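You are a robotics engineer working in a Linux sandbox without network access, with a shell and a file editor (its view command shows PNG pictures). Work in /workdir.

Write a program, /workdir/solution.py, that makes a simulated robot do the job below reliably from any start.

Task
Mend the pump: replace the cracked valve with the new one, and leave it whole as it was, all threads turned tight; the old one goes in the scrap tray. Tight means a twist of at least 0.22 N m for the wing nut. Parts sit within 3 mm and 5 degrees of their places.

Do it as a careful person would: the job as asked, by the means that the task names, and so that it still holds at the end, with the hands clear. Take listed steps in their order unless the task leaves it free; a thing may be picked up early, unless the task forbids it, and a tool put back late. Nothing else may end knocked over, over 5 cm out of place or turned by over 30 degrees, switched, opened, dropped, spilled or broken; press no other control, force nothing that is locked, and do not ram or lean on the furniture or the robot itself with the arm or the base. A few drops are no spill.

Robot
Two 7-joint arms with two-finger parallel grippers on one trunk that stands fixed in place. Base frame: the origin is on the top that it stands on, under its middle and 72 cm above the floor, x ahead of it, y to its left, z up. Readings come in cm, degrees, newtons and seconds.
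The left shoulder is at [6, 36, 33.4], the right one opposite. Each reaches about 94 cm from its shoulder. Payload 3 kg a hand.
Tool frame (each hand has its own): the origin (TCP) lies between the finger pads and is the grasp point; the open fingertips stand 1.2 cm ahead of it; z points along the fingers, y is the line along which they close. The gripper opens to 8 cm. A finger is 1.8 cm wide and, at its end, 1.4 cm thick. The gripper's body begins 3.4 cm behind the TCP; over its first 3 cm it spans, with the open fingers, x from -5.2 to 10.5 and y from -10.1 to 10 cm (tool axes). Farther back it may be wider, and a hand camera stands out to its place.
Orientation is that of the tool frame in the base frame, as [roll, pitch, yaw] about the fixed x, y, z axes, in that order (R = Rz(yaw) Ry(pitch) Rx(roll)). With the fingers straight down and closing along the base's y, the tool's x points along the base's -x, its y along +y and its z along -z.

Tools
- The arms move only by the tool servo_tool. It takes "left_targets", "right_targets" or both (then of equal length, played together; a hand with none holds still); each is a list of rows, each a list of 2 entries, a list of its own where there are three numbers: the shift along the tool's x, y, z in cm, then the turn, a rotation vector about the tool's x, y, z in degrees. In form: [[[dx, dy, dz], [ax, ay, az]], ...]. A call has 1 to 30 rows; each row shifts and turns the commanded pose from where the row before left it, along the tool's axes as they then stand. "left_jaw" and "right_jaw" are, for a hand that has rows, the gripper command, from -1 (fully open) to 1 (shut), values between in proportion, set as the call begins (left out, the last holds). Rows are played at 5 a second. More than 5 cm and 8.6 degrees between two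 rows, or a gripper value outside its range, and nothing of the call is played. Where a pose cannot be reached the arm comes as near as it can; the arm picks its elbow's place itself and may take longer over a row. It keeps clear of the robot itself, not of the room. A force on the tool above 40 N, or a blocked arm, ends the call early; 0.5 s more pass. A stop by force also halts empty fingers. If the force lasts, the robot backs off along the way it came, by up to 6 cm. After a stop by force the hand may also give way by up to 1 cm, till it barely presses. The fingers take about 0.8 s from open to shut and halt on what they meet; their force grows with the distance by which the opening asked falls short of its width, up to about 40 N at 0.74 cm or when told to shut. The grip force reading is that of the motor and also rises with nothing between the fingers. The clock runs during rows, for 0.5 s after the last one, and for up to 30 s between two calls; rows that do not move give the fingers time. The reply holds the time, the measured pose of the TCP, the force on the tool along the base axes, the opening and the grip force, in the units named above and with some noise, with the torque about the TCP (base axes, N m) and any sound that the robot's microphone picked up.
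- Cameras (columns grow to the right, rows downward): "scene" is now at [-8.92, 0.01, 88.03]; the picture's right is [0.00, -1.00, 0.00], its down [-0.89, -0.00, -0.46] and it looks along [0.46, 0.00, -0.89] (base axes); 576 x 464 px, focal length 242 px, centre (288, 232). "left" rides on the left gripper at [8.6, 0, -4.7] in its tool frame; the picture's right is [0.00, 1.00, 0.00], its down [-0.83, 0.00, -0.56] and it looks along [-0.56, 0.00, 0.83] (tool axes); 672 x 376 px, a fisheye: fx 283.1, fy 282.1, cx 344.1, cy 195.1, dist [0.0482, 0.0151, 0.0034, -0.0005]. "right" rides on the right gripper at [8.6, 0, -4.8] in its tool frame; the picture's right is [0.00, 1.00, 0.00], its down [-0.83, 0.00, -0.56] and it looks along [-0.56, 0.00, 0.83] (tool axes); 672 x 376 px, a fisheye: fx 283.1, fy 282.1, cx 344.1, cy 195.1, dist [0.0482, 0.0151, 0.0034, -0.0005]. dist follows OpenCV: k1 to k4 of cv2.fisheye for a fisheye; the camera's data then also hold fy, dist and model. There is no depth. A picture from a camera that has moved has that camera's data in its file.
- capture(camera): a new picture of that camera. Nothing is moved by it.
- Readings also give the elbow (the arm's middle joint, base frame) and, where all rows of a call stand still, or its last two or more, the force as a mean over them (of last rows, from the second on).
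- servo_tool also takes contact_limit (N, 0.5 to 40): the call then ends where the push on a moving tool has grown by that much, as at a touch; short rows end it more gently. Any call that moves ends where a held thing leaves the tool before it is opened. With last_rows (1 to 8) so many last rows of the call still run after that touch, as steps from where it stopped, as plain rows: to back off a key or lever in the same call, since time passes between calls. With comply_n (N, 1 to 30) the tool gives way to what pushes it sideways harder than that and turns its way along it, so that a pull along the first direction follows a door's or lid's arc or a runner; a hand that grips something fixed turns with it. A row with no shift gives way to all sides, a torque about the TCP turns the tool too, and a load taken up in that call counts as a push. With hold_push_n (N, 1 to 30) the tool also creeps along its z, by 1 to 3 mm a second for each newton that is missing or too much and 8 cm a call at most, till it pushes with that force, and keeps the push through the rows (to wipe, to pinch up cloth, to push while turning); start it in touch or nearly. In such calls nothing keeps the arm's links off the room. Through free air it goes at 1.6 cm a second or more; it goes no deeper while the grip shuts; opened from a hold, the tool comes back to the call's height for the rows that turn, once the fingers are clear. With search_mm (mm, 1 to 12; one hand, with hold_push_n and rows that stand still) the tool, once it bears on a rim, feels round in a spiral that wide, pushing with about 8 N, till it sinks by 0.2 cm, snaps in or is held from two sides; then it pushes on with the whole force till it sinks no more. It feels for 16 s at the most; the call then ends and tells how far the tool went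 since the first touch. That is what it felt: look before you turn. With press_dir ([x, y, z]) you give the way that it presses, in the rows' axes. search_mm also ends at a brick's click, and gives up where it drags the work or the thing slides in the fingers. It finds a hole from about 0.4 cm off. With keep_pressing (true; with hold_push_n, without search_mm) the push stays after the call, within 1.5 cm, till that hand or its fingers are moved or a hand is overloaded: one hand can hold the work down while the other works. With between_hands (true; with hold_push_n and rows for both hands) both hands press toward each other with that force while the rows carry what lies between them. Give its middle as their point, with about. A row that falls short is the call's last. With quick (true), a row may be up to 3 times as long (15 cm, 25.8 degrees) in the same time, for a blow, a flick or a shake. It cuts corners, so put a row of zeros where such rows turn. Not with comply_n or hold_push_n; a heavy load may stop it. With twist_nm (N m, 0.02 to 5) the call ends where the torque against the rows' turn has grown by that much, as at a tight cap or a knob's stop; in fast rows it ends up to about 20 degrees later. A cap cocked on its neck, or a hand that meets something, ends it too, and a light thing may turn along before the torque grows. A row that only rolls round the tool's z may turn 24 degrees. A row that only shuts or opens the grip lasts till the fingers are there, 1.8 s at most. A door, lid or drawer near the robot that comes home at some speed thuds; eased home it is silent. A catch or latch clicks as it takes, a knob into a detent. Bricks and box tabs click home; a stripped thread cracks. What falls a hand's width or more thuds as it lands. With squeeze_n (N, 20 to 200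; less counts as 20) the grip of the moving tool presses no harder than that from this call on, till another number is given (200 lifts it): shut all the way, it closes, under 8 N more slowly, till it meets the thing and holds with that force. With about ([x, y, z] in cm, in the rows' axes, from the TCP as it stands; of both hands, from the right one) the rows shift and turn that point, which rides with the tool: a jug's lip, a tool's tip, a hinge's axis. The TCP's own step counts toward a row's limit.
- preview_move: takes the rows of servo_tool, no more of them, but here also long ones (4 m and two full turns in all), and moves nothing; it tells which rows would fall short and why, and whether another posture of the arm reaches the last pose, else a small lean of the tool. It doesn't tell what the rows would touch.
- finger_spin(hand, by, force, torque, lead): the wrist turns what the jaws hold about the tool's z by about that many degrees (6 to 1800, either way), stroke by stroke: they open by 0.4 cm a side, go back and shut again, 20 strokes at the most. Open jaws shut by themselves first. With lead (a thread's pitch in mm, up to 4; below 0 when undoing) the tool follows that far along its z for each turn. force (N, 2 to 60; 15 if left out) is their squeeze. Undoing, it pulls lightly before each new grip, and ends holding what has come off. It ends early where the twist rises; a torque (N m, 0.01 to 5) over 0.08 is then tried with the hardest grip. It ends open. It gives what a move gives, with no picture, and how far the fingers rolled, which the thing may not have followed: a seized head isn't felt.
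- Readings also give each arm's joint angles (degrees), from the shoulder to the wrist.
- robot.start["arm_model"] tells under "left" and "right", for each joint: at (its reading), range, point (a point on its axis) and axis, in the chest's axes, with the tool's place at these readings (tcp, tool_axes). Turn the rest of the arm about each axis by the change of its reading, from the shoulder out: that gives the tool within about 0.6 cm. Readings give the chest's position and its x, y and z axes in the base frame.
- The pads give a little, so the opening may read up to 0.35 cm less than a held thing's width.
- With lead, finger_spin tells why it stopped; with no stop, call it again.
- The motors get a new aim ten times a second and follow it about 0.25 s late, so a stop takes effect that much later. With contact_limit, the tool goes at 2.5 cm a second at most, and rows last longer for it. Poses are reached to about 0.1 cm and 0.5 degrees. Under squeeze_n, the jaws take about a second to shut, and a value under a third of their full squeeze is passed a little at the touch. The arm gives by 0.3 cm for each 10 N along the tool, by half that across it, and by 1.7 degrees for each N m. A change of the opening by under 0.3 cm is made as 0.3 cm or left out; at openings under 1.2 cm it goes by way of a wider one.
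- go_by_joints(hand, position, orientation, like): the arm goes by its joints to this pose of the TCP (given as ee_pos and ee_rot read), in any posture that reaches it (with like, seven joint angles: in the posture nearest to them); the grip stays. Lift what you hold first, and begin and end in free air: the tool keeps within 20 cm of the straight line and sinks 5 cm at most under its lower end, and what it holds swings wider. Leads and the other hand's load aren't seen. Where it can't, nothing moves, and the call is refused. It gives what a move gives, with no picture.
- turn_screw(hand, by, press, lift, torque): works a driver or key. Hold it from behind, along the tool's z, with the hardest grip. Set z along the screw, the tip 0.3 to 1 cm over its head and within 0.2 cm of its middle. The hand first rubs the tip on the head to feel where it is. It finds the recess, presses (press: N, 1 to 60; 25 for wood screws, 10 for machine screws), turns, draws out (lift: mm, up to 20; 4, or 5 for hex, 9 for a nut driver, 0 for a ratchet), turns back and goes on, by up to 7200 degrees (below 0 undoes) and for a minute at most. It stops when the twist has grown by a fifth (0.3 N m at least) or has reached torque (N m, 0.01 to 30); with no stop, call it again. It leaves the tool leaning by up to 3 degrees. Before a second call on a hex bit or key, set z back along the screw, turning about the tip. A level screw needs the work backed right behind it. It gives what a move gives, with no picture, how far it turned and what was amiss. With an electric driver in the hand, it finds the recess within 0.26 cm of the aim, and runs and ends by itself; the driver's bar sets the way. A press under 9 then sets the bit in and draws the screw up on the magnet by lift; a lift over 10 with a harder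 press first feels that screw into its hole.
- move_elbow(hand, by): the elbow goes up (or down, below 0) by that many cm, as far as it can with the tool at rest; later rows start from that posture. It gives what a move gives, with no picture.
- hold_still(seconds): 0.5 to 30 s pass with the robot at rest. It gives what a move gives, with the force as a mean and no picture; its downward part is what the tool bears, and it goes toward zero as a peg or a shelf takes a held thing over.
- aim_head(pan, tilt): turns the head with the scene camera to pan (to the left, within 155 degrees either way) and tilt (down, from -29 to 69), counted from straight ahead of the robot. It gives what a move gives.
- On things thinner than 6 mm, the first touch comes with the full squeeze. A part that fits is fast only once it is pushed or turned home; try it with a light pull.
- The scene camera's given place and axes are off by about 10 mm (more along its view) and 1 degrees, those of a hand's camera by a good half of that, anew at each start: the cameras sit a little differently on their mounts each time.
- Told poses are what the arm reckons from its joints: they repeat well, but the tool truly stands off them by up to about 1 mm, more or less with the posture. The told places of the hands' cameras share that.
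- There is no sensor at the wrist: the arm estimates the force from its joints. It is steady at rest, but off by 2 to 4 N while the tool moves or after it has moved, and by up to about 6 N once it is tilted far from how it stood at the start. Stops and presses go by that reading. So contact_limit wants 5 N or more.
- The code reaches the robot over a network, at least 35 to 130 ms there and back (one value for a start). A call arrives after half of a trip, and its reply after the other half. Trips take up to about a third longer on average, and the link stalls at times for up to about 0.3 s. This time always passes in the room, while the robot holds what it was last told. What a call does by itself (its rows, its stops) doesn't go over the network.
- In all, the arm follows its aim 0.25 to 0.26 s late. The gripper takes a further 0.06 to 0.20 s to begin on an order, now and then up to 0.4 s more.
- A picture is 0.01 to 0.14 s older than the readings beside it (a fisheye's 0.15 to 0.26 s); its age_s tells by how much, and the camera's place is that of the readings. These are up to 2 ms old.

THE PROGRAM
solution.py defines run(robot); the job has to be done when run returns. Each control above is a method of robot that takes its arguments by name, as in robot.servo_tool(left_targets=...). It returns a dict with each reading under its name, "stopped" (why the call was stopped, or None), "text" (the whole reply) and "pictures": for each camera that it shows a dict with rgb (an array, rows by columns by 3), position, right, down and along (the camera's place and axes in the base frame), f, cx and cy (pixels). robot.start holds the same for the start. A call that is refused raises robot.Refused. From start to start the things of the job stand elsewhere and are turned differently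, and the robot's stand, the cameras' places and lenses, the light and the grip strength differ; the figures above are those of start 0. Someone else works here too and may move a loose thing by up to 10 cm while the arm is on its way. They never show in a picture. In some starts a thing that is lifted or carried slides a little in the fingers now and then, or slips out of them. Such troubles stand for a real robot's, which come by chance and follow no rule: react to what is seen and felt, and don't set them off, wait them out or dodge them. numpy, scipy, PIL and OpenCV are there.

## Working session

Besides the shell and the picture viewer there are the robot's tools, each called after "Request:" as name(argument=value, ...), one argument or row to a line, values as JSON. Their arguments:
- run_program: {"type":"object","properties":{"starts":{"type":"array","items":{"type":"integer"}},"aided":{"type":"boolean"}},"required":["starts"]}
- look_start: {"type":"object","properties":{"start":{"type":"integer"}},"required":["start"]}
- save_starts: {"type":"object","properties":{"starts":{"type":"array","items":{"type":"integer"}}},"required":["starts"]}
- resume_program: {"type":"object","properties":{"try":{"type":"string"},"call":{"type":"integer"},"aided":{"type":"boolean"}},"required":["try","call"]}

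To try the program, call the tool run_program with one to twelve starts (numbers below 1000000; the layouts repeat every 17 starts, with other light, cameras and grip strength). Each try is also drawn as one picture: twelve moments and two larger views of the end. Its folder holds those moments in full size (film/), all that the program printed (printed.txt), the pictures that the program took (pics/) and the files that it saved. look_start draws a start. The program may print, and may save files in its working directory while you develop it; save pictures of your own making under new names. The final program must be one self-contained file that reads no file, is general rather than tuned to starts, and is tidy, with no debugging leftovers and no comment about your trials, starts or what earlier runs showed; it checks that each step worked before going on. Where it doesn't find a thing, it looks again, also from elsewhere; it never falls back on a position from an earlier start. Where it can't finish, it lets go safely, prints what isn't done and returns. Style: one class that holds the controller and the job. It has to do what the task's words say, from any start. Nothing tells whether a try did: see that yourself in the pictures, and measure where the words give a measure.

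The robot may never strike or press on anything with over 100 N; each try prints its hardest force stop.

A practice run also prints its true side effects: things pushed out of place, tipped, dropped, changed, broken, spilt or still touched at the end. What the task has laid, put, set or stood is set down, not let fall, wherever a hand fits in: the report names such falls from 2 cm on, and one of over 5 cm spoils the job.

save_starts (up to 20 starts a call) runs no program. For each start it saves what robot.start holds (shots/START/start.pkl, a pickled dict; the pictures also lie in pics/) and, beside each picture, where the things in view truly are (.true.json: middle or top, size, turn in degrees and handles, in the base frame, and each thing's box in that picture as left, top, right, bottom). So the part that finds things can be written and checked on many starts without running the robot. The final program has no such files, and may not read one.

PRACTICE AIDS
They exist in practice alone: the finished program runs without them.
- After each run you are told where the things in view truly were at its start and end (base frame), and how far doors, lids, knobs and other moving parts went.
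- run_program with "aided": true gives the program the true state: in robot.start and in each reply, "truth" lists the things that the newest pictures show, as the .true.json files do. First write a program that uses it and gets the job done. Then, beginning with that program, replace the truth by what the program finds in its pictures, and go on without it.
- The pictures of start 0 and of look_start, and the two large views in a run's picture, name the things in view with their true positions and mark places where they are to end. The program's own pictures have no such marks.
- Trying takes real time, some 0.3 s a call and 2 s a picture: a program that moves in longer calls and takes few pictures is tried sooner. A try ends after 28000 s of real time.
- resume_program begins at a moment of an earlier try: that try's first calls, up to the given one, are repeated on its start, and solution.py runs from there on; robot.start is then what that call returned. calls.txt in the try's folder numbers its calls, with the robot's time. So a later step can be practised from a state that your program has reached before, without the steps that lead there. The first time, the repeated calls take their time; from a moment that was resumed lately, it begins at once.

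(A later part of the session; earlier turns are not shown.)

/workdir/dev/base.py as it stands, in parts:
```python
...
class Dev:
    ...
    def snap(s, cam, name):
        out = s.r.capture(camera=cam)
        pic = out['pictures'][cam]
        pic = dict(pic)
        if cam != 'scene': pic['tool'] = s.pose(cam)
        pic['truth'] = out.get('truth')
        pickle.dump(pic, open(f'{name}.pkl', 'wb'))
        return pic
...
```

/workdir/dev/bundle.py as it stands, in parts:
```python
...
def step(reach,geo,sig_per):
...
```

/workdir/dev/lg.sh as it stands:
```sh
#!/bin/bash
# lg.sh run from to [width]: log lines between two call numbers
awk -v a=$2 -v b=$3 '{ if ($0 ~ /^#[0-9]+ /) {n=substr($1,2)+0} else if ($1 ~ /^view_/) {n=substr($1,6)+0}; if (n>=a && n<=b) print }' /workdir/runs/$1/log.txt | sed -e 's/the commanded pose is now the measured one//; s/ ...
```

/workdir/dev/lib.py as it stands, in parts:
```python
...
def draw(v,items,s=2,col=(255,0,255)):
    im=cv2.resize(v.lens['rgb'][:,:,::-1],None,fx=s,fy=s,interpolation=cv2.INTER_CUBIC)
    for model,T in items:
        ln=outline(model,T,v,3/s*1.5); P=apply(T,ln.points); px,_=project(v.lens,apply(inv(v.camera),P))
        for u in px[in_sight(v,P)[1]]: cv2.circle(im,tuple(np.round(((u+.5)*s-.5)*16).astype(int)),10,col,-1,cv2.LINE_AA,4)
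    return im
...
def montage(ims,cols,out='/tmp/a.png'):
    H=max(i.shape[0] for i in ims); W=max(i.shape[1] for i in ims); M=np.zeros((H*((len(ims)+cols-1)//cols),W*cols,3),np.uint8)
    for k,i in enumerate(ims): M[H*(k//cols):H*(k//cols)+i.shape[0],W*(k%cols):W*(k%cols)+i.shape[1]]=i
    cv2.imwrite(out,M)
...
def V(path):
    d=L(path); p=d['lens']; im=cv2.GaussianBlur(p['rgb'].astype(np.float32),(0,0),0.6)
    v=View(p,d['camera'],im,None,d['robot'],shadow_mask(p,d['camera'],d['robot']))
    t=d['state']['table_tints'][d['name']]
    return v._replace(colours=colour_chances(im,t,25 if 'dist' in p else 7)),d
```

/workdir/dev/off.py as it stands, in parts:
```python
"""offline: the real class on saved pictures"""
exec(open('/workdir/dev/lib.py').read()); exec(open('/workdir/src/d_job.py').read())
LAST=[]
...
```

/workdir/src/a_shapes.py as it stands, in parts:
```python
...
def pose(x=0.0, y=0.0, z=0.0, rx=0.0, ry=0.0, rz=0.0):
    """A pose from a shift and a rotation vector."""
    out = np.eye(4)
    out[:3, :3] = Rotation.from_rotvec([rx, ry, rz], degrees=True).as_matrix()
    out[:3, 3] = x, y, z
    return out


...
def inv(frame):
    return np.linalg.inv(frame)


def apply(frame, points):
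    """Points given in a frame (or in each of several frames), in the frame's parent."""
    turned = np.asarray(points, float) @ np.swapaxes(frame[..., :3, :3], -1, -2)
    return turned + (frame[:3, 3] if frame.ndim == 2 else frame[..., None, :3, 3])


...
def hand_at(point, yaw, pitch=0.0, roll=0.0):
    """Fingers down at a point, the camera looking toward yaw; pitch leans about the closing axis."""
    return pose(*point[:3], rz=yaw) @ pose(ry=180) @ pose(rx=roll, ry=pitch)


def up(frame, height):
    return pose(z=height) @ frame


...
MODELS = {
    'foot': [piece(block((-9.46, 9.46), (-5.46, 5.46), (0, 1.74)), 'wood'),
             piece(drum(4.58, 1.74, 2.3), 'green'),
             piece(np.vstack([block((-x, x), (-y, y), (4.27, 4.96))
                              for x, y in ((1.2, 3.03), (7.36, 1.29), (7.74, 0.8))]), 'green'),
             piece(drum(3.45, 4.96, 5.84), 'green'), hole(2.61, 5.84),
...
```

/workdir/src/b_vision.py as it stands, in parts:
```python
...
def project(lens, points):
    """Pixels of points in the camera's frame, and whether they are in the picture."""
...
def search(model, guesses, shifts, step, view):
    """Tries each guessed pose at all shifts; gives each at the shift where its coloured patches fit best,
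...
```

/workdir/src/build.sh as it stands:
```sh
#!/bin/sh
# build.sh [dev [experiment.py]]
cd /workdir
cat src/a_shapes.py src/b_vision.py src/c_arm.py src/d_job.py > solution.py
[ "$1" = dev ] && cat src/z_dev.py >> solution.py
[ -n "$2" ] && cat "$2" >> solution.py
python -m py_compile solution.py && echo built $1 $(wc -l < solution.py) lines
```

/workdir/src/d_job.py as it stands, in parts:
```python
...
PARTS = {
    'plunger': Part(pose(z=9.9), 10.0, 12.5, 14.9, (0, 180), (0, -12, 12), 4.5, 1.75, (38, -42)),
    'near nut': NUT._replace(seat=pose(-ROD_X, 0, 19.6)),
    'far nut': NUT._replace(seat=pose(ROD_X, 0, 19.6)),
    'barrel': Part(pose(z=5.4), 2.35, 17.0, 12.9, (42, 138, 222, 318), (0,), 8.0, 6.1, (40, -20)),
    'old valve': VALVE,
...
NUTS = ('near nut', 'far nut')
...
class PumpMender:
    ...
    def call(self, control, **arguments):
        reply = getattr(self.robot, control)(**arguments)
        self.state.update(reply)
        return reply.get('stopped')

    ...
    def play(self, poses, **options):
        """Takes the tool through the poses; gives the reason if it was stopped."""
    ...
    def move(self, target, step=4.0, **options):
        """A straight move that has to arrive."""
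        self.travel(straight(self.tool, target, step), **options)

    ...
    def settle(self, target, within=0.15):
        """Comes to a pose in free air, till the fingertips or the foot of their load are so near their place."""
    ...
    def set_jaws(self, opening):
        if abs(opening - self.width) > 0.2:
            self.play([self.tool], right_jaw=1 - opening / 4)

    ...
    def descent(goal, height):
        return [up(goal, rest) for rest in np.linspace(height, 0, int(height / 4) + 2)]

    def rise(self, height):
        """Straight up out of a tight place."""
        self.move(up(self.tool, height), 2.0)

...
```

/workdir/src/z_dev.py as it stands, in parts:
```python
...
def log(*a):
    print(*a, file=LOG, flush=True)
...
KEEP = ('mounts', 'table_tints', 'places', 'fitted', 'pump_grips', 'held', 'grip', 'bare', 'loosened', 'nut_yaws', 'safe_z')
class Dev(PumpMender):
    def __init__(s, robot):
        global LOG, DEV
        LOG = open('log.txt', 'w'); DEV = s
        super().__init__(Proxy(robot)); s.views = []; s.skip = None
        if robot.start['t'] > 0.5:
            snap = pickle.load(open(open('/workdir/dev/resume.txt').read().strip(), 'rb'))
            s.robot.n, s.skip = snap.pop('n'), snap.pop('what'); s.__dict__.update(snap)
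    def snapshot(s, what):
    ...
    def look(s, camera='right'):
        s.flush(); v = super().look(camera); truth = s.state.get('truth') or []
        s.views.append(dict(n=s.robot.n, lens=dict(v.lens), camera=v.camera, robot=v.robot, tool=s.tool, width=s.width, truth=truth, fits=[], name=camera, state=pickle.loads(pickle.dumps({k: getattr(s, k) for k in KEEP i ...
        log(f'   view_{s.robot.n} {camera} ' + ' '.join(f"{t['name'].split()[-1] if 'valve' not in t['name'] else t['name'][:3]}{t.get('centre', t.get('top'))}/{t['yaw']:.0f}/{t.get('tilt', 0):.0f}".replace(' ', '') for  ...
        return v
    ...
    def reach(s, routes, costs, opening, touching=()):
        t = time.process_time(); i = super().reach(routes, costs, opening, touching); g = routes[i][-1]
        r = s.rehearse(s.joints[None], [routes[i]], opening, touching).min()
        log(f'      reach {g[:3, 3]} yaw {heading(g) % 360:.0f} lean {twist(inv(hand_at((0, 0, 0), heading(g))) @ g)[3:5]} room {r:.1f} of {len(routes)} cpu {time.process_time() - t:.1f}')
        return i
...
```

```bash
cd /workdir; dev/lg.sh 015_start11 226 400 200 | grep -v '^ pump\|load \|locate nut span (0,0,1.6\|^ reach' | sed -e 's/new\[[^ ]* //; s/plunger\[[^ ]* //; s/cra\[[^ ]*//; s/ q\[[^]]*\]//' | cut -c1-170 | tail -125
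```

```text
 locate nut span (0,0,0.9) -> [ 16.97 8.67 19.65 0.13 0.07 -177.83] score 0.47 share 0.86 cpu 0.1
#256 338.4 set_jaws<go_to_nut<run_down 1 {'right_jaw': 1.0} p[17.0,8.66,25.53] r[179.6,-0.1,90.0] F[0.1,1.7,0.7] w0.0 g25.2 
#257 339.3 move<settle<dip 2 p[17.11,6.47,25.53] r[-179.8,-0.2,90.0] F[0.1,1.0,0.4] w0.0 g24.8 
#258 341.5 move<dip<run_down 5 {'contact_limit': 10} p[17.06,6.57,21.47] r[-179.9,-0.1,90.0] F[0.2,1.0,-0.2] w0.0 g24.4 
#259 348.1 crank<run_down<exp 30 p[17.38,6.49,21.42] r[179.8,0.1,90.3] F[0.8,0.7,0.2] w0.0 g24.8 
#260 354.6 crank<run_down<exp 30 p[17.53,6.56,21.46] r[179.8,0.1,90.2] F[3.3,1.6,-0.4] w0.0 g24.3 
#261 359.4 crank<run_down<exp 21 p[14.74,10.52,21.48] r[179.8,0.2,90.3] F[-1.2,1.1,-0.6] w0.0 g24.9 
#262 360.3 move<rise<run_down 2 p[14.74,10.44,25.53] r[179.8,0.1,90.3] F[0.8,0.9,0.3] w0.0 g24.3 
#263 361.5 set_jaws<run_down<exp 1 {'right_jaw': 0.2} p[14.74,10.44,25.52] r[179.8,0.1,90.3] F[0.7,0.7,0.1] w3.2 g0.0 
 view_265 right barrel[14.0,15.1,12.7]/-90/0 nut[38.0,6.8,1.2]/88/0 nut[17.0,8.6,20.2]/112/0 
#267 369.0 reach<pick 27 {'right_jaw': 0.2} p[37.87,6.9,7.39] r[-180.0,-0.1,-76.3] F[0.1,0.5,0.2] w3.2 g0.0 
 view_270 right barrel[14.0,15.1,12.7]/-90/0 nut[38.0,6.8,1.2]/88/0 nut[17.0,8.6,20.2]/112/0
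 locate nut span (1.5,1.5,0) -> [37.96 6.84 -0. 0.01 -0. 88.63] score 0.55 share 0.86 cpu 0.2
#271 371.5 move<take<pick 2 p[37.98,6.83,4.46] r[-180.0,0.0,-76.3] F[0.6,0.8,-0.4] w3.2 g0.0 
#272 373.2 move<take<pick 3 {'contact_limit': 12} p[37.97,6.87,1.49] r[-180.0,0.0,-76.3] F[0.4,-0.2,0.1] w3.2 g0.0 
#273 374.2 take<pick<exp 1 {'right_jaw': 1} p[37.97,6.87,1.49] r[-180.0,0.0,-76.3] F[0.7,0.0,-0.1] w1.6 g32.8 
#274 375.2 move<rise<pick 2 p[37.98,6.84,4.52] r[-180.0,0.0,-76.3] F[0.5,1.4,-0.6] w1.6 g33.2 
#276 378.9 reach<insert 15 p[17.06,21.53,25.15] r[-179.9,-0.1,-76.9] F[-0.1,1.5,0.0] w1.6 g32.7 
 view_279 right barrel[14.0,15.1,12.7]/-90/0 nut[17.1,21.4,24.8]/88/0 nut[17.0,8.6,20.2]/112/0
#280 381.2 move<settle<insert 1 p[17.06,21.65,25.04] r[179.6,-1.7,-77.4] F[-0.3,1.8,-0.4] w1.6 g33.0 
#281 382.2 move<insert<exp 2 p[17.17,21.51,22.99] r[179.6,-1.6,-77.4] F[0.4,0.9,0.2] w1.6 g33.2 
 view_283 right barrel[14.0,15.1,12.7]/-90/0 nut[17.2,21.4,22.7]/87/2 nut[17.0,8.6,20.2]/112/0
#284 384.3 move<settle<insert 1 p[17.05,21.6,22.39] r[-179.5,1.5,-77.3] F[0.1,1.1,1.1] w1.6 g33.1 
#285 385.1 move<settle<insert 1 p[17.09,21.59,22.34] r[179.8,1.0,-77.3] F[0.2,1.4,0.7] w1.6 g33.2 
#286 386.6 insert<exp<<module> 5 {'contact_limit': 8} p[17.05,21.52,21.84] r[179.8,1.0,-77.3] F[0.5,1.2,0.1] w1.6 g33.5 STOP stopped in row 5 : the force on the tool chan
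#287 387.5 move<insert<exp 2 p[17.14,21.5,22.89] r[179.9,1.5,-77.3] F[0.2,1.5,-0.1] w1.6 g32.8 
#288 388.3 move<insert<exp 1 p[17.02,21.5,22.88] r[-179.6,1.4,-77.8] F[0.3,1.1,0.0] w1.6 g33.1 
 view_290 right barrel[14.0,15.1,12.7]/-90/0 nut[17.1,21.4,22.6]/88/1 nut[17.0,8.6,20.2]/112/0
#291 390.4 move<settle<insert 1 p[17.15,21.44,22.59] r[179.4,-2.6,-77.3] F[-0.5,1.0,0.5] w1.6 g33.1 
#292 391.2 move<settle<insert 1 p[17.12,21.34,22.56] r[179.9,-2.7,-77.3] F[-0.4,1.3,0.9] w1.6 g33.3 
#293 392.7 insert<exp<<module> 5 {'contact_limit': 8} p[17.2,21.41,22.0] r[179.9,-2.5,-77.8] F[-0.4,1.5,0.7] w1.6 g32.9 STOP stopped in row 5 : the force on the tool chan
#294 393.7 move<insert<exp 2 p[17.12,21.43,23.07] r[179.6,-2.8,-77.8] F[-0.3,1.2,0.5] w1.6 g33.0 
#295 394.5 move<insert<exp 1 p[17.12,21.35,23.05] r[179.6,-2.8,-77.8] F[0.2,1.4,0.7] w1.6 g33.0 
 view_297 right barrel[14.0,15.1,12.7]/-90/0 nut[17.2,21.2,22.8]/91/1 nut[17.0,8.6,20.2]/112/0
#298 396.6 move<settle<insert 1 p[17.12,21.52,22.52] r[179.6,-4.9,-79.3] F[1.0,1.8,0.5] w1.6 g32.8 
#299 397.3 move<settle<insert 1 p[17.1,21.45,22.42] r[179.8,-5.5,-79.9] F[0.9,1.5,0.5] w1.6 g32.7 
#300 398.1 move<settle<insert 1 p[17.09,21.55,22.38] r[179.5,-5.5,-79.5] F[1.7,1.0,0.2] w1.6 g32.8 
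#301 399.6 insert<exp<<module> 5 {'contact_limit': 8} p[17.01,21.56,21.18] r[179.5,-5.5,-79.4] F[-2.1,1.9,-0.1] w1.52 g32.8 
#302 400.8 set_jaws<let_go<insert 1 {'right_jaw': 0.2} p[17.12,21.55,21.16] r[179.8,-5.6,-79.8] F[0.8,1.6,-0.1] w3.24 g0.1 
#303 402.0 move<rise<let_go 3 p[17.09,21.5,26.21] r[179.8,-5.5,-79.8] F[0.9,0.6,0.2] w3.24 g0.0 
 view_305 right barrel[14.0,15.1,12.7]/-90/0 nut[17.0,21.4,20.8]/103/0 nut[17.0,8.6,20.2]/112/0
 locate nut span (0,0,0.9) -> [ 17.04 21.53 19.5 0.06 0.05 110.39] score 0.34 share 0.54 cpu 0.0
#307 405.6 reach<go_to_nut 6 {'right_jaw': 0.2} p[17.1,21.57,25.46] r[179.9,0.2,-70.2] F[-1.1,0.9,-0.5] w3.24 g0.0 
 view_310 right barrel[14.0,15.1,12.7]/-90/0 nut[17.0,21.4,20.8]/103/0 nut[17.0,8.6,20.2]/112/0
 locate nut span (0,0,0.9) -> [ 17.01 21.52 19.63 -0.02 -0.01 109.32] score 0.40 share 0.49 cpu 0.0
#311 408.1 set_jaws<go_to_nut<run_down 1 {'right_jaw': 1.0} p[17.1,21.57,25.48] r[179.9,0.2,-70.2] F[-1.1,1.0,-0.5] w0.0 g24.6 
#312 409.1 move<settle<dip 2 p[14.54,20.69,25.55] r[-180.0,0.2,-70.2] F[0.1,0.6,0.4] w0.0 g24.7 
#313 411.2 move<dip<run_down 5 {'contact_limit': 10} p[14.49,20.63,21.47] r[-179.7,-0.1,-70.2] F[0.3,0.5,0.7] w0.0 g24.5 
#314 417.8 crank<run_down<exp 30 p[14.62,20.2,21.54] r[179.8,-0.1,-70.2] F[0.1,-0.4,0.9] w0.0 g24.8 
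#315 424.4 crank<run_down<exp 30 p[14.97,19.82,21.45] r[179.8,-0.1,-70.4] F[3.9,-2.2,0.4] w0.0 g24.4 
#316 428.7 crank<run_down<exp 19 p[15.56,23.27,21.46] r[179.7,-0.1,-70.2] F[-1.8,1.2,-0.6] w0.0 g24.7 
#317 429.7 move<rise<run_down 2 p[15.6,23.2,25.46] r[179.8,0.0,-70.2] F[0.5,1.8,-0.4] w0.0 g24.8 
#318 430.8 set_jaws<run_down<exp 1 {'right_jaw': 0.2} p[15.61,23.21,25.46] r[179.8,0.0,-70.2] F[0.3,1.9,-0.2] w3.2 g0.1 
 view_320 right barrel[14.0,15.1,12.7]/-90/0 nut[17.0,21.4,20.2]/75/0 nut[17.0,8.6,20.2]/112/0
#322 438.2 reach<go_to_nut 25 {'right_jaw': 0.2} p[17.0,8.83,25.54] r[-179.9,0.3,89.8] F[0.1,1.2,0.6] w3.2 g0.0 
 view_325 right barrel[14.0,15.1,12.7]/-90/0 nut[17.0,21.4,20.2]/75/0 nut[17.0,8.6,20.2]/112/0 
 locate nut span (0,0,0.9) -> [ 17. 8.69 19.02 0.06 -0.06 112.21] score 0.40 share 0.85 cpu 0.0
#326 440.8 set_jaws<go_to_nut<twist_test 1 {'right_jaw': 1.0} p[16.99,8.81,25.56] r[-179.9,0.3,89.8] F[0.1,1.2,0.7] w0.0 g25.8 
#327 441.9 set_jaws<twist_test<exp 1 {'right_jaw': 0.2} p[16.99,8.81,25.56] r[-179.9,0.3,89.8] F[0.1,1.4,0.7] w3.2 g0.1 
#329 447.8 reach<twist_test 25 {'right_jaw': 0.2} p[17.0,8.59,24.46] r[-179.9,0.1,-67.7] F[0.3,0.5,1.1] w3.2 g0.1 
#330 448.9 go_by_joints<raise_elbow<reach go_by_joints {'hand': 'right'} p[16.98,8.59,24.5] r[-179.9,0.1,-67.7] F[0.6,0.5,0.9] w3.2 g0.1 
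#331 450.0 go_by_joints<raise_elbow<reach go_by_joints {'hand': 'right'} p[16.99,8.58,24.5] r[-179.9,0.2,-67.7] F[0.2,0.7,1.0] w3.2 g0.0 
#333 452.2 move<twist_test<exp 4 {'contact_limit': 12} p[16.98,8.66,20.49] r[-179.9,0.2,-67.7] F[0.2,0.4,0.5] w3.2 g0.0 
#334 453.4 twist_test<exp<<module> 1 {'right_jaw': 1} p[16.99,8.66,20.47] r[-179.9,0.2,-67.7] F[0.8,0.4,0.5] w1.52 g32.8 
 T0 [0.07,0.06,-0.15]
#336 455.6 twist_test<exp<<module> 3 p[16.99,8.66,20.47] r[-179.9,0.2,-73.6] F[0.7,0.3,1.0] w1.52 g32.4 
 T [0.1,0.04,0.05] [([14.0,15.1,12.7],-90.0),([17.0,21.4,20.2],75.0),([17.0,8.6,20.2],106.0)]
#338 456.9 twist_test<exp<<module> 3 p[17.0,8.66,20.47] r[-179.9,0.2,-80.0] F[0.5,0.4,1.1] w1.52 g32.9 
 T [0.11,0.07,-0.1] [([14.0,15.1,12.7],-90.0),([17.0,21.4,20.2],75.0),([17.0,8.6,20.2],100.0)]
#340 458.1 twist_test<exp<<module> 3 p[17.0,8.67,20.46] r[-179.9,0.2,-85.7] F[0.6,0.6,0.9] w1.52 g33.1 
 T [-0.04,0.14,0.07] [([14.0,15.1,12.7],-90.0),([17.0,21.4,20.2],75.0),([17.0,8.6,20.2],94.0)]
#342 459.3 twist_test<exp<<module> 3 p[17.0,8.67,20.46] r[-179.9,0.2,-91.7] F[-0.2,0.5,1.1] w1.52 g33.3 
 T [0.08,0.09,0.06] [([14.0,15.1,12.7],-90.0),([17.0,21.4,20.2],75.0),([17.0,8.6,20.2],88.0)]
#344 460.5 twist_test<exp<<module> 3 p[17.01,8.66,20.46] r[-179.9,0.2,-97.8] F[0.5,0.8,0.4] w1.52 g32.6 
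 T [0.0,0.19,0.1] [([14.0,15.1,12.7],-90.0),([17.0,21.4,20.2],75.0),([17.0,8.6,20.2],82.0)]
#346 461.8 twist_test<exp<<module> 3 p[17.01,8.66,20.46] r[180.0,0.2,-103.7] F[0.2,0.8,0.4] w1.52 g32.5 
 T [0.14,-0.01,-0.2] [([14.0,15.1,12.7],-90.0),([17.0,21.4,20.2],75.0),([17.0,8.6,20.2],76.0)]
#348 463.0 twist_test<exp<<module> 3 p[17.01,8.66,20.46] r[-180.0,0.2,-109.7] F[-0.9,1.2,0.2] w1.52 g33.1 
 T [-0.04,0.0,-0.11] [([14.0,15.1,12.7],-90.0),([17.0,21.4,20.2],75.0),([17.0,8.6,20.2],70.0)]
#350 464.2 twist_test<exp<<module> 3 p[17.02,8.66,20.45] r[-180.0,0.2,-115.6] F[-1.8,1.7,0.6] w1.52 g33.5 
 T [-0.05,-0.13,-0.05] [([14.0,15.1,12.7],-90.0),([17.0,21.4,20.2],75.0),([17.0,8.6,20.2],64.0)]
#352 465.4 twist_test<exp<<module> 3 p[17.02,8.66,20.45] r[-180.0,0.2,-121.9] F[-1.8,1.1,0.3] w1.52 g33.0 
 T [0.09,-0.14,-0.01] [([14.0,15.1,12.7],-90.0),([17.0,21.4,20.2],75.0),([17.0,8.6,20.2],58.0)]
#354 466.7 twist_test<exp<<module> 3 p[17.02,8.66,20.45] r[180.0,0.2,-127.8] F[-1.3,-0.2,-0.2] w1.52 g33.1 
 T [0.17,-0.06,-0.16] [([14.0,15.1,12.7],-90.0),([17.0,21.4,20.2],75.0),([17.0,8.6,20.2],52.0)]
#356 467.9 twist_test<exp<<module> 3 p[17.03,8.66,20.45] r[180.0,0.2,-133.8] F[-0.2,-0.1,0.4] w1.52 g32.4 
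 T [0.07,-0.09,-0.03] [([14.0,15.1,12.7],-90.0),([17.0,21.4,20.2],75.0),([17.0,8.6,20.2],46.0)]
#358 469.1 twist_test<exp<<module> 3 p[17.03,8.65,20.45] r[-180.0,0.2,-139.6] F[0.0,-0.5,0.7] w1.52 g33.5 
 T [0.2,0.03,0.01] [([14.0,15.1,12.7],-90.0),([17.0,21.4,20.2],75.0),([17.0,8.6,20.2],40.0)]
#360 470.1 set_jaws<twist_test<exp 1 {'right_jaw': 0.2} p[17.03,8.65,20.44] r[-180.0,0.2,-139.6] F[0.2,-0.4,0.7] w3.2 g0.1 
#361 471.1 move<rise<twist_test 2 p[17.02,8.66,24.53] r[-180.0,0.2,-139.6] F[0.2,1.3,-0.4] w3.2 g0.0 
 view_363 right barrel[14.0,15.1,12.7]/-90/0 nut[17.0,21.4,20.2]/75/0 nut[17.0,8.6,20.2]/40/0 
#365 476.2 reach<go_to_nut 13 {'right_jaw': 0.2} p[17.09,21.57,25.49] r[179.8,-0.2,-70.2] F[1.4,0.5,1.2] w3.2 g0.0 
 view_368 right barrel[14.0,15.1,12.7]/-90/0 nut[17.0,21.4,20.2]/75/0 nut[17.0,8.6,20.2]/40/0
 locate nut span (0,0,0.9) -> [ 17. 21.52 18.98 0. -0.02 -98.74] score 0.31 share 0.54 cpu 0.0
#369 478.8 set_jaws<go_to_nut<twist_test 1 {'right_jaw': 1.0} p[17.1,21.54,25.5] r[179.8,-0.2,-70.3] F[1.3,0.5,1.4] w0.0 g24.3 
#370 480.0 set_jaws<twist_test<exp 1 {'right_jaw': 0.2} p[17.1,21.54,25.5] r[179.8,-0.2,-70.3] F[1.2,0.6,1.4] w3.2 g0.1 
#372 486.1 reach<twist_test 26 {'right_jaw': 0.2} p[17.1,21.5,24.45] r[-179.9,-0.2,81.2] F[-0.2,0.9,0.9] w3.2 g0.0 
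#374 488.6 move<twist_test<exp 4 {'contact_limit': 12} p[16.99,21.49,20.55] r[180.0,0.2,81.2] F[0.9,0.3,0.4] w3.2 g0.0 
#375 489.7 twist_test<exp<<module> 1 {'right_jaw': 1} p[17.0,21.48,20.54] r[180.0,0.3,81.1] F[3.1,0.2,0.7] w1.52 g33.0 
 T0 [-0.02,0.12,0.0]
#377 491.9 twist_test<exp<<module> 3 p[17.01,21.49,20.54] r[180.0,0.3,75.4] F[1.8,0.1,1.0] w1.52 g33.4 
 T [-0.03,0.15,-0.07] [([14.0,15.1,12.7],-90.0),([17.0,21.4,20.2],73.0),([17.0,8.6,20.2],40.0)]
#379 493.1 twist_test<exp<<module> 3 p[17.02,21.49,20.54] r[180.0,0.3,69.6] F[1.9,-0.1,0.9] w1.52 g33.1 
 T [-0.01,0.18,-0.11] [([14.0,15.1,12.7],-90.0),([17.0,21.4,20.2],68.0),([17.0,8.6,20.2],40.0)]
#381 494.4 twist_test<exp<<module> 3 p[17.02,21.49,20.53] r[179.7,0.2,63.3] F[0.8,0.7,-0.5] w1.52 g33.0 
 T [0.09,0.16,0.0] [([14.0,15.1,12.7],-90.0),([17.0,21.4,20.2],62.0),([17.0,8.6,20.2],40.0)]
#383 495.6 twist_test<exp<<module> 3 p[17.02,21.49,20.53] r[179.7,0.2,57.4] F[0.8,0.6,-0.2] w1.52 g33.2 
 T [0.01,0.08,-0.08] [([14.0,15.1,12.7],-90.0),([17.0,21.4,20.2],56.0),([17.0,8.6,20.2],40.0)]
#385 496.8 twist_test<exp<<module> 3 p[17.03,21.48,20.53] r[179.8,0.2,51.5] F[1.0,1.0,0.3] w1.52 g32.8 
 T [-0.11,0.09,-0.16] [([14.0,15.1,12.7],-90.0),([17.0,21.4,20.2],50.0),([17.0,8.6,20.2],40.0)]
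#387 498.0 twist_test<exp<<module> 3 p[17.03,21.48,20.53] r[179.8,0.2,45.1] F[1.1,1.7,0.2] w1.52 g33.2 
 T [-0.06,0.15,-0.04] [([14.0,15.1,12.7],-90.0),([17.0,21.4,20.2],44.0),([17.0,8.6,20.2],40.0)]
#389 499.3 twist_test<exp<<module> 3 p[17.04,21.47,20.53] r[179.8,0.2,39.3] F[0.8,0.8,-0.4] w1.52 g33.1 
 T [0.0,0.29,0.02] [([14.0,15.1,12.7],-90.0),([17.0,21.4,20.2],38.0),([17.0,8.6,20.2],40.0)]
#391 500.5 twist_test<exp<<module> 3 p[17.04,21.47,20.52] r[179.8,0.2,33.3] F[-0.4,0.7,0.1] w1.52 g33.2 
 T [0.17,0.02,-0.14] [([14.0,15.1,12.7],-90.0),([17.0,21.4,20.2],32.0),([17.0,8.6,20.2],40.0)]
#393 501.7 twist_test<exp<<module> 3 p[17.04,21.47,20.52] r[179.9,0.2,27.4] F[2.9,0.8,0.5] w1.52 g32.6 
 T [0.04,0.07,-0.07] [([14.0,15.1,12.7],-90.0),([17.0,21.4,20.2],26.0),([17.0,8.6,20.2],40.0)]
#395 502.9 twist_test<exp<<module> 3 p[17.04,21.46,20.52] r[-180.0,0.2,21.5] F[3.1,-0.7,0.8] w1.52 g32.5 
 T [0.25,0.1,-0.06] [([14.0,15.1,12.7],-90.0),([17.0,21.4,20.2],20.0),([17.0,8.6,20.2],40.0)]
#397 504.2 twist_test<exp<<module> 3 p[17.04,21.45,20.52] r[179.9,-0.2,15.5] F[2.6,0.2,0.2] w1.52 g33.3 
 T [-0.04,0.13,-0.05] [([14.0,15.1,12.7],-90.0),([17.0,21.4,20.2],15.0),([17.0,8.6,20.2],40.0)]
#399 505.4 twist_test<exp<<module> 3 p[17.04,21.45,20.51] r[179.9,-0.2,9.4] F[2.2,-0.4,0.1] w1.52 g33.7 
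 T [0.08,0.0,-0.11] [([14.0,15.1,12.7],-90.0),([17.0,21.4,20.2],8.0),([17.0,8.6,20.2],40.0)]
```

```bash
cd /workdir; cat > dev/tq.py <<'E'
import sys,re
L=open(f'/workdir/runs/{sys.argv[1]}/log.txt').read().split('\n'); a=int(sys.argv[2]); n=0; w=''
for l in L:
    m=re.match(r'#(\d+) ',l)
    if m: n=int(m.group(1)); q=re.search(r' r\[.*?, .*?, (.*?)\] F(\[.*?\]) w(\S+)',l); w=q.groups() if q else w
    if n<a: continue
    if l.startswith('   T '):
        t=eval(l[5:].replace('] [','], [',1)); print(n,'yaw',w[0],'w',w[2],'Tz',t[0][2],[f'{c[2]}/{y:.0f}' for c,y in t[1]], w[1])
    elif 'T0' in l or '!!' in l or 'STOP' in l or 'locate nut' in l: print(l[:150])
E
python dev/tq.py 015_start11 400
```

```text
      locate nut span (0, 0, 0.9) -> [  16.94    8.73   18.9    -0.03    0.01 -138.62] score 0.67 share 0.88 cpu 0.0
   T0 [-0.01, -0.07, -0.02]
418 yaw 35.5 w 1.52 Tz -0.05 ['12.7/-90', '20.2/8', '20.2/35'] [-0.5, -3.4, 2.0]
420 yaw 29.3 w 1.52 Tz -0.07 ['12.7/-90', '20.2/8', '20.2/29'] [-0.6, -2.8, 1.2]
422 yaw 23.5 w 1.52 Tz 0.01 ['12.7/-90', '20.2/8', '20.2/23'] [-0.3, -3.4, 2.0]
424 yaw 17.5 w 1.52 Tz -0.07 ['12.7/-90', '20.2/8', '20.2/17'] [0.2, -3.0, 1.9]
426 yaw 11.5 w 1.52 Tz -0.1 ['12.7/-90', '20.2/8', '20.2/11'] [0.5, -2.9, 1.3]
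428 yaw 5.3 w 1.52 Tz 0.0 ['12.7/-90', '20.2/8', '20.2/5'] [-0.2, -3.4, 1.7]
430 yaw -0.6 w 1.52 Tz -0.05 ['12.7/-90', '20.2/8', '20.2/-1'] [-0.6, -3.2, 1.3]
432 yaw -6.5 w 1.52 Tz -0.09 ['12.7/-90', '20.2/8', '20.2/-7'] [-0.4, -3.2, 1.7]
434 yaw -12.4 w 1.52 Tz 0.11 ['12.7/-90', '20.2/8', '20.2/-13'] [0.8, -2.7, 1.2]
436 yaw -18.8 w 1.52 Tz 0.0 ['12.7/-90', '20.2/8', '20.2/-19'] [1.3, -2.4, 0.4]
438 yaw -24.6 w 1.52 Tz 0.16 ['12.7/-90', '20.2/8', '20.2/-25'] [1.3, -2.8, 0.8]
440 yaw -30.9 w 1.52 Tz -0.02 ['12.7/-90', '20.2/8', '20.1/-31'] [-0.4, -2.1, 0.8]
      locate nut span (0, 0, 0.9) -> [  16.99   21.54   18.93    0.03    0.01 -166.83] score 0.32 share 0.54 cpu 0.1
   T0 [0.17, 0.23, 0.0]
459 yaw 7.3 w 1.52 Tz 0.0 ['12.7/-90', '20.2/6', '20.1/-31'] [0.8, -3.7, 1.9]
461 yaw 1.1 w 1.52 Tz 0.05 ['12.7/-90', '20.2/0', '20.1/-31'] [0.6, -3.4, 1.8]
463 yaw -4.9 w 1.52 Tz 0.1 ['12.7/-90', '20.2/-6', '20.1/-31'] [0.8, -3.6, 1.9]
465 yaw -10.8 w 1.52 Tz 0.01 ['12.7/-90', '20.2/-12', '20.1/-31'] [-0.1, -2.7, 1.7]
467 yaw -16.9 w 1.52 Tz -0.11 ['12.7/-90', '20.2/-18', '20.1/-31'] [-1.0, -2.6, 1.2]
469 yaw -22.9 w 1.52 Tz 0.0 ['12.7/-90', '20.2/-24', '20.1/-31'] [0.5, -2.7, 1.5]
471 yaw -28.9 w 1.52 Tz 0.01 ['12.7/-90', '20.2/-30', '20.1/-31'] [-0.1, -3.0, 0.8]
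473 yaw -34.8 w 1.52 Tz 0.03 ['12.7/-90', '20.2/-36', '20.1/-31'] [-0.8, -3.3, 1.0]
475 yaw -40.8 w 1.52 Tz 0.0 ['12.7/-90', '20.2/-42', '20.1/-31'] [-0.4, -2.5, 0.8]
477 yaw -46.8 w 1.52 Tz 0.04 ['12.7/-90', '20.2/-48', '20.1/-31'] [0.5, -2.4, 1.1]
479 yaw -53.0 w 1.52 Tz 0.05 ['12.7/-90', '20.2/-54', '20.1/-31'] [0.3, -3.0, 0.6]
481 yaw -58.7 w 1.52 Tz 0.13 ['12.7/-90', '20.2/-59', '20.1/-31'] [0.5, -3.5, 0.8]
      locate nut span (0, 0, 0.9) -> [ 16.96   8.72  18.86  -0.02  -0.06 149.18] score 0.64 share 0.87 cpu 0.0
   T0 [0.16, 0.06, 0.04]
500 yaw -36.7 w 1.52 Tz -0.09 ['12.7/-90', '20.2/-59', '20.1/-37'] [-0.8, -3.8, 0.7]
502 yaw -42.7 w 1.52 Tz 0.09 ['12.7/-90', '20.2/-59', '20.1/-43'] [-0.2, -3.8, 1.4]
504 yaw -48.6 w 1.52 Tz 0.12 ['12.7/-90', '20.2/-59', '20.1/-49'] [0.1, -3.0, 0.2]
506 yaw -54.7 w 1.52 Tz 0.06 ['12.7/-90', '20.2/-59', '20.1/-55'] [-0.2, -3.3, 1.0]
508 yaw -60.5 w 1.52 Tz -0.11 ['12.7/-90', '20.2/-59', '20.1/-61'] [0.0, 1.0, -0.5]
510 yaw -66.9 w 1.52 Tz -0.1 ['12.7/-90', '20.2/-59', '20.1/-67'] [0.4, 0.7, 0.6]
512 yaw -72.8 w 1.52 Tz -0.01 ['12.7/-90', '20.2/-59', '20.1/-73'] [1.3, 0.4, 0.7]
514 yaw -78.8 w 1.52 Tz -0.11 ['12.7/-90', '20.2/-59', '20.1/-79'] [4.1, -0.1, 0.4]
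516 yaw -84.9 w 1.52 Tz -0.08 ['12.7/-90', '20.2/-59', '20.1/-85'] [3.4, 0.6, -0.6]
518 yaw -90.9 w 1.52 Tz 0.06 ['12.7/-90', '20.2/-59', '20.1/-91'] [3.6, 0.1, 0.0]
520 yaw -96.7 w 1.52 Tz -0.09 ['12.7/-90', '20.2/-59', '20.1/-97'] [3.1, -0.1, 0.6]
522 yaw -102.8 w 1.52 Tz 0.1 ['12.7/-90', '20.2/-59', '20.1/-103'] [3.2, -0.4, 1.1]
      locate nut span (0, 0, 0.9) -> [ 16.99  21.53  18.86   0.05   0.06 128.82] score 0.17 share 0.45 cpu 0.0
!! cannot see the far nut
```

```bash
cd /workdir; cat dev/lib.py | head -70; ls runs/015_start11/view* | tr '\n' ' '; tail -5 runs/015_start11/calls.txt
```

```text
import pickle,json,sys,glob,time
exec(''.join(open(f'/workdir/src/{n}.py').read() for n in ('a_shapes','b_vision','c_arm')))
np.set_printoptions(precision=2,suppress=True,linewidth=200)
def L(p): return pickle.load(open(p,'rb'))
def told(p):
    T=np.eye(4); T[:3,:3]=Rotation.from_matrix(np.column_stack([p['right'],p['down'],p['along']])).as_matrix(); T[:3,3]=p['position']; return T
def grid(*spans):
    return np.stack(np.meshgrid(*spans,indexing='ij'),-1).reshape(-1,len(spans))
def mkview(p,mount=np.eye(4),clouds=(),table=None):
    im=cv2.GaussianBlur(p['rgb'].astype(np.float32),(0,0),0.6); C=told(p)@mount
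    v=View(p,C,im,None,(),shadow_mask(p,C,clouds))
    if table is None:
        cells,seen=in_sight(v,grid(np.arange(0,46,1.),np.arange(-40,20,1.),[0]))
        table=np.median(tints(im[cells][seen]),0)
    return v._replace(colours=colour_chances(im,table,25 if 'dist' in p else 7)),table
def draw(v,items,s=2,col=(255,0,255)):
    im=cv2.resize(v.lens['rgb'][:,:,::-1],None,fx=s,fy=s,interpolation=cv2.INTER_CUBIC)
    for model,T in items:
        ln=outline(model,T,v,3/s*1.5); P=apply(T,ln.points); px,_=project(v.lens,apply(inv(v.camera),P))
        for u in px[in_sight(v,P)[1]]: cv2.circle(im,tuple(np.round(((u+.5)*s-.5)*16).astype(int)),10,col,-1,cv2.LINE_AA,4)
    return im
PAL={'table':(180,200,200),'green':(0,200,0),'wood':(30,80,140),'brass':(0,230,255),'orange':(0,120,255),'rust':(0,0,200),'rubber':(120,0,120),'steel':(255,120,0),'paper':(255,255,255)}
def classes(v): return sum(v.colours[k][...,None]*np.array(c) for k,c in PAL.items() if k in v.colours).astype(np.uint8)
def montage(ims,cols,out='/tmp/a.png'):
    H=max(i.shape[0] for i in ims); W=max(i.shape[1] for i in ims); M=np.zeros((H*((len(ims)+cols-1)//cols),W*cols,3),np.uint8)
    for k,i in enumerate(ims): M[H*(k//cols):H*(k//cols)+i.shape[0],W*(k%cols):W*(k%cols)+i.shape[1]]=i
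    cv2.imwrite(out,M)
def things(i):
    d={}
    for t in json.load(open(f'/workdir/shots/{i}/pics/000_scene.true.json'))['things']: d.setdefault(t['name'],t)
    return d
PUMP=MODELS['foot']+placed(MODELS['barrel'],pose(z=5.4))+placed(MODELS['plunger'],pose(z=9.9))
def robot_clouds(st):
    out=list(MAST)
    for h,M in(('right',np.eye(4)),('left',MIRROR)):
        c=ball_centres(M@link_frames(st[h+'_joint angles'])); out+=[p+r*BALL_CORNERS for p,r,l in zip(c,BALL_RADIUS,BALL_LINK)]
    return out
def clouds(model,T): return [apply(T,p.corners) for p in model]
def spots(x0,x1,y0,y1,s): return grid(np.arange(x0,x1+.01,s),np.arange(y0,y1+.01,s),[0])
def toolT(p):
    T=np.eye(4); T[:3,:3]=p['tool'][1]; T[:3,3]=p['tool'][0]; return T
def finger_clouds(tool,w): return [apply(tool@pose(rz=a)@pose(y=w/2),q.corners) for a in(0,180) for q in MODELS['finger']]
def cube(h,s,hz=0): return grid(np.arange(-h,h+.001,s),np.arange(-h,h+.001,s),np.arange(-hz,hz+.001,s))
def V(path):
    d=L(path); p=d['lens']; im=cv2.GaussianBlur(p['rgb'].astype(np.float32),(0,0),0.6)
    v=View(p,d['camera'],im,None,d['robot'],shadow_mask(p,d['camera'],d['robot']))
    t=d['state']['table_tints'][d['name']]
    return v._replace(colours=colour_chances(im,t,25 if 'dist' in p else 7)),d
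runs/015_start11/view_231.pkl runs/015_start11/view_240.pkl runs/015_start11/view_244.pkl runs/015_start11/view_250.pkl runs/015_start11/view_255.pkl runs/015_start11/view_265.pkl runs/015_start11/view_270.pkl runs/015_start11/view_279.pkl runs/015_start11/view_283.pkl runs/015_start11/view_290.pkl runs/015_start11/view_297.pkl runs/015_start11/view_305.pkl runs/015_start11/view_310.pkl runs/015_start11/view_320.pkl runs/015_start11/view_325.pkl runs/015_start11/view_363.pkl runs/015_start11/view_368.pkl runs/015_start11/view_404.pkl runs/015_start11/view_409.pkl runs/015_start11/view_445.pkl runs/015_start11/view_450.pkl runs/015_start11/view_486.pkl runs/015_start11/view_491.pkl runs/015_start11/view_527.pkl runs/015_start11/view_532.pkl 528 613.2 s preview_move
529 615.6 s servo_tool
530 615.7 s preview_move
531 616.8 s hold_still
532 616.8 s capture
```

```bash
cd /workdir; python - <<'E'
import re
p='src/z_dev.py'; s=open(p).read()
s=s.replace("""            s.robot.n, s.skip = snap.pop('n'), snap.pop('what'); s.__dict__.update(snap)""","""            if 'state' in snap: snap = dict(snap['state'], n=snap['n'], what=None)
            s.robot.n, s.skip = snap.pop('n'), snap.pop('what'); s.__dict__.update(snap)""")
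s=s.replace("for k in KEEP if k != 'bare'","for k in KEEP")
open(p,'w').write(s)
E
cat > dev/exp2.py <<'E'
LEAST_SCORE, LEAST_SHARE = 0.1, 0.3
class Dev(Dev):
    def twist_test(s, name, limit):
        s.call('capture', camera='right')
        seat = s.places['foot'] @ PARTS[name].seat
        t = min((t for t in s.state['truth'] if t['name'] == 'wing nut'), key=lambda t: abs(t['centre'][1] - seat[1, 3]))
        nut = pose(*seat[:2, 3], 18.9, rz=t['yaw'])
        yaws = [0, 180, 20, 200, -20, 160]
        grips = [hand_at((0, 0, 1.5), y) for y in yaws]
        i = s.reach([s.descent(nut @ g, 4) + [nut @ g @ pose(rz=a) for a in (30, 60, 90)] for g in grips], range(6), 3.2, s.fitted)
        s.settle(up(nut @ grips[i], 4)); s.move(nut @ grips[i], 1.0, contact_limit=12)
        s.play([s.tool], right_jaw=1)
        s.call('hold_still', seconds=0.5); t0 = s.state['right_ft_torque']; log('   T0', t0)
        for k in range(15):
            s.play([s.tool @ pose(rz=6)] * 3)
            s.call('capture', camera='right')
            tr = [t for t in s.state['truth'] if t['name'] in ('wing nut', 'pump barrel')]
            log('   T', s.state['right_ft_torque'], [(t['centre'], t['yaw']) for t in tr])
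            if s.state['right_ft_torque'][2] > limit: break
        s.set_jaws(3.2); s.rise(4); s.look()
    def exp(s):
        for _ in range(3):
            for name in NUTS[::-1]:
                try: s.twist_test(name, 0.7)
                except RuntimeError as e: log('!!', e)
    def steps(s): return [('exp', s.exp)]
    def attempt(s, what, step): step(); return True
E
src/build.sh dev dev/exp2.py; echo /workdir/runs/015_start11/view_532.pkl > dev/resume.txt
cat > dev/show.py <<'E'
"""show.py run n[:x0,y0,x1,y1] ...: saved views with the fits drawn"""
exec(open('/workdir/dev/lib.py').read())
ims=[]
for a in sys.argv[2:]:
    run,a=(a.split('/') if '/' in a else (sys.argv[1],a))
    n,*box=a.split(':'); v,d=V(f'/workdir/runs/{run}/view_{n}.pkl'); v=v._replace(hidden=v.hidden&False)
    items=[(MODELS[m],o[0]) for m,f,o in d['fits'] if m in MODELS]
    if box and box[0]=='f':
        c=project(v.lens,apply(inv(v.camera),apply(items[-1][1],(0,0,1))))[0]; box=[int(c[0])-60,int(c[1])-50,int(c[0])+60,int(c[1])+50]
    elif box: box=[int(x) for x in box[0].split(',')]
    s=max(1,int(500/(box[2]-box[0]))) if box else 1
    im=draw(v,items,s)
    if box: im=im[max(box[1],0)*s:box[3]*s,max(box[0],0)*s:box[2]*s]
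    cv2.putText(im,n,(5,20),0,.6,(0,0,255),2); ims.append(im)
montage(ims,3 if ims[0].shape[1]<600 else 2)
E
python dev/show.py 015_start11 368:f 450:f 532:f 279:f 283:f 297:f
```

```text
built dev 1283 lines
```

View /tmp/a.png

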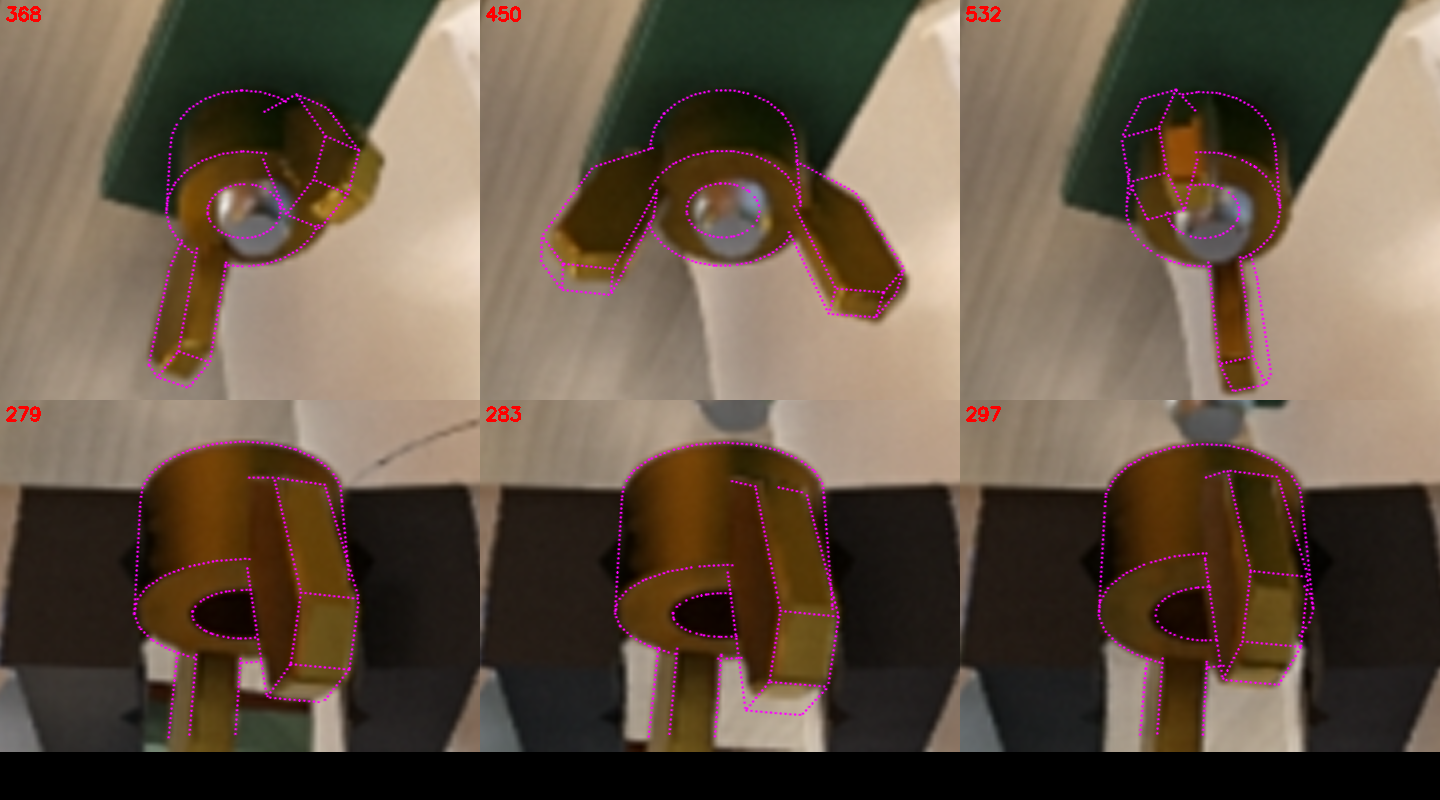

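Request:
resume_program(
  try="runs/015_start11",
  call=532,
  aided=true,
)

```text
start 11: the program ran to its end; ended at 786 s after 221 calls; force stops 0; side effects: none; picture: runs/016_start11/film.png
truly, at the start (base frame, cm): new valve middle [17.6, -2.7, 1.1], turned -81.0 degrees; pump barrel middle [13.9, 15.0, 12.6], turned -90.0 degrees; pump plunger middle [17.0, 15.0, 17.9], turned -90.0 degrees; wing nut middle [17.0, 21.4, 20.1], turned -90.0 degrees; wing nut middle [17.0, 8.6, 20.1], turned -90.0 degrees; scrap top [9.0, -21.0, 0.4], turned 0.0 degrees; leaflet middle [36.2, 50.6, 13.3], turned -75.0 degrees
truly, at the end (base frame, cm): pump barrel middle [14.0, 15.1, 12.7], turned -90.0 degrees; wing nut middle [17.0, 21.4, 20.1], turned 85.0 degrees; wing nut middle [17.0, 8.6, 20.1], turned 136.0 degrees; cracked valve middle [9.5, -21.2, 1.5], turned -126.0 degrees; scrap top [9.0, -21.0, 0.4], turned 0.0 degrees; scrap tray middle [9.0, -21.0, 1.1], turned 0.0 degrees
The pump is mended.
```

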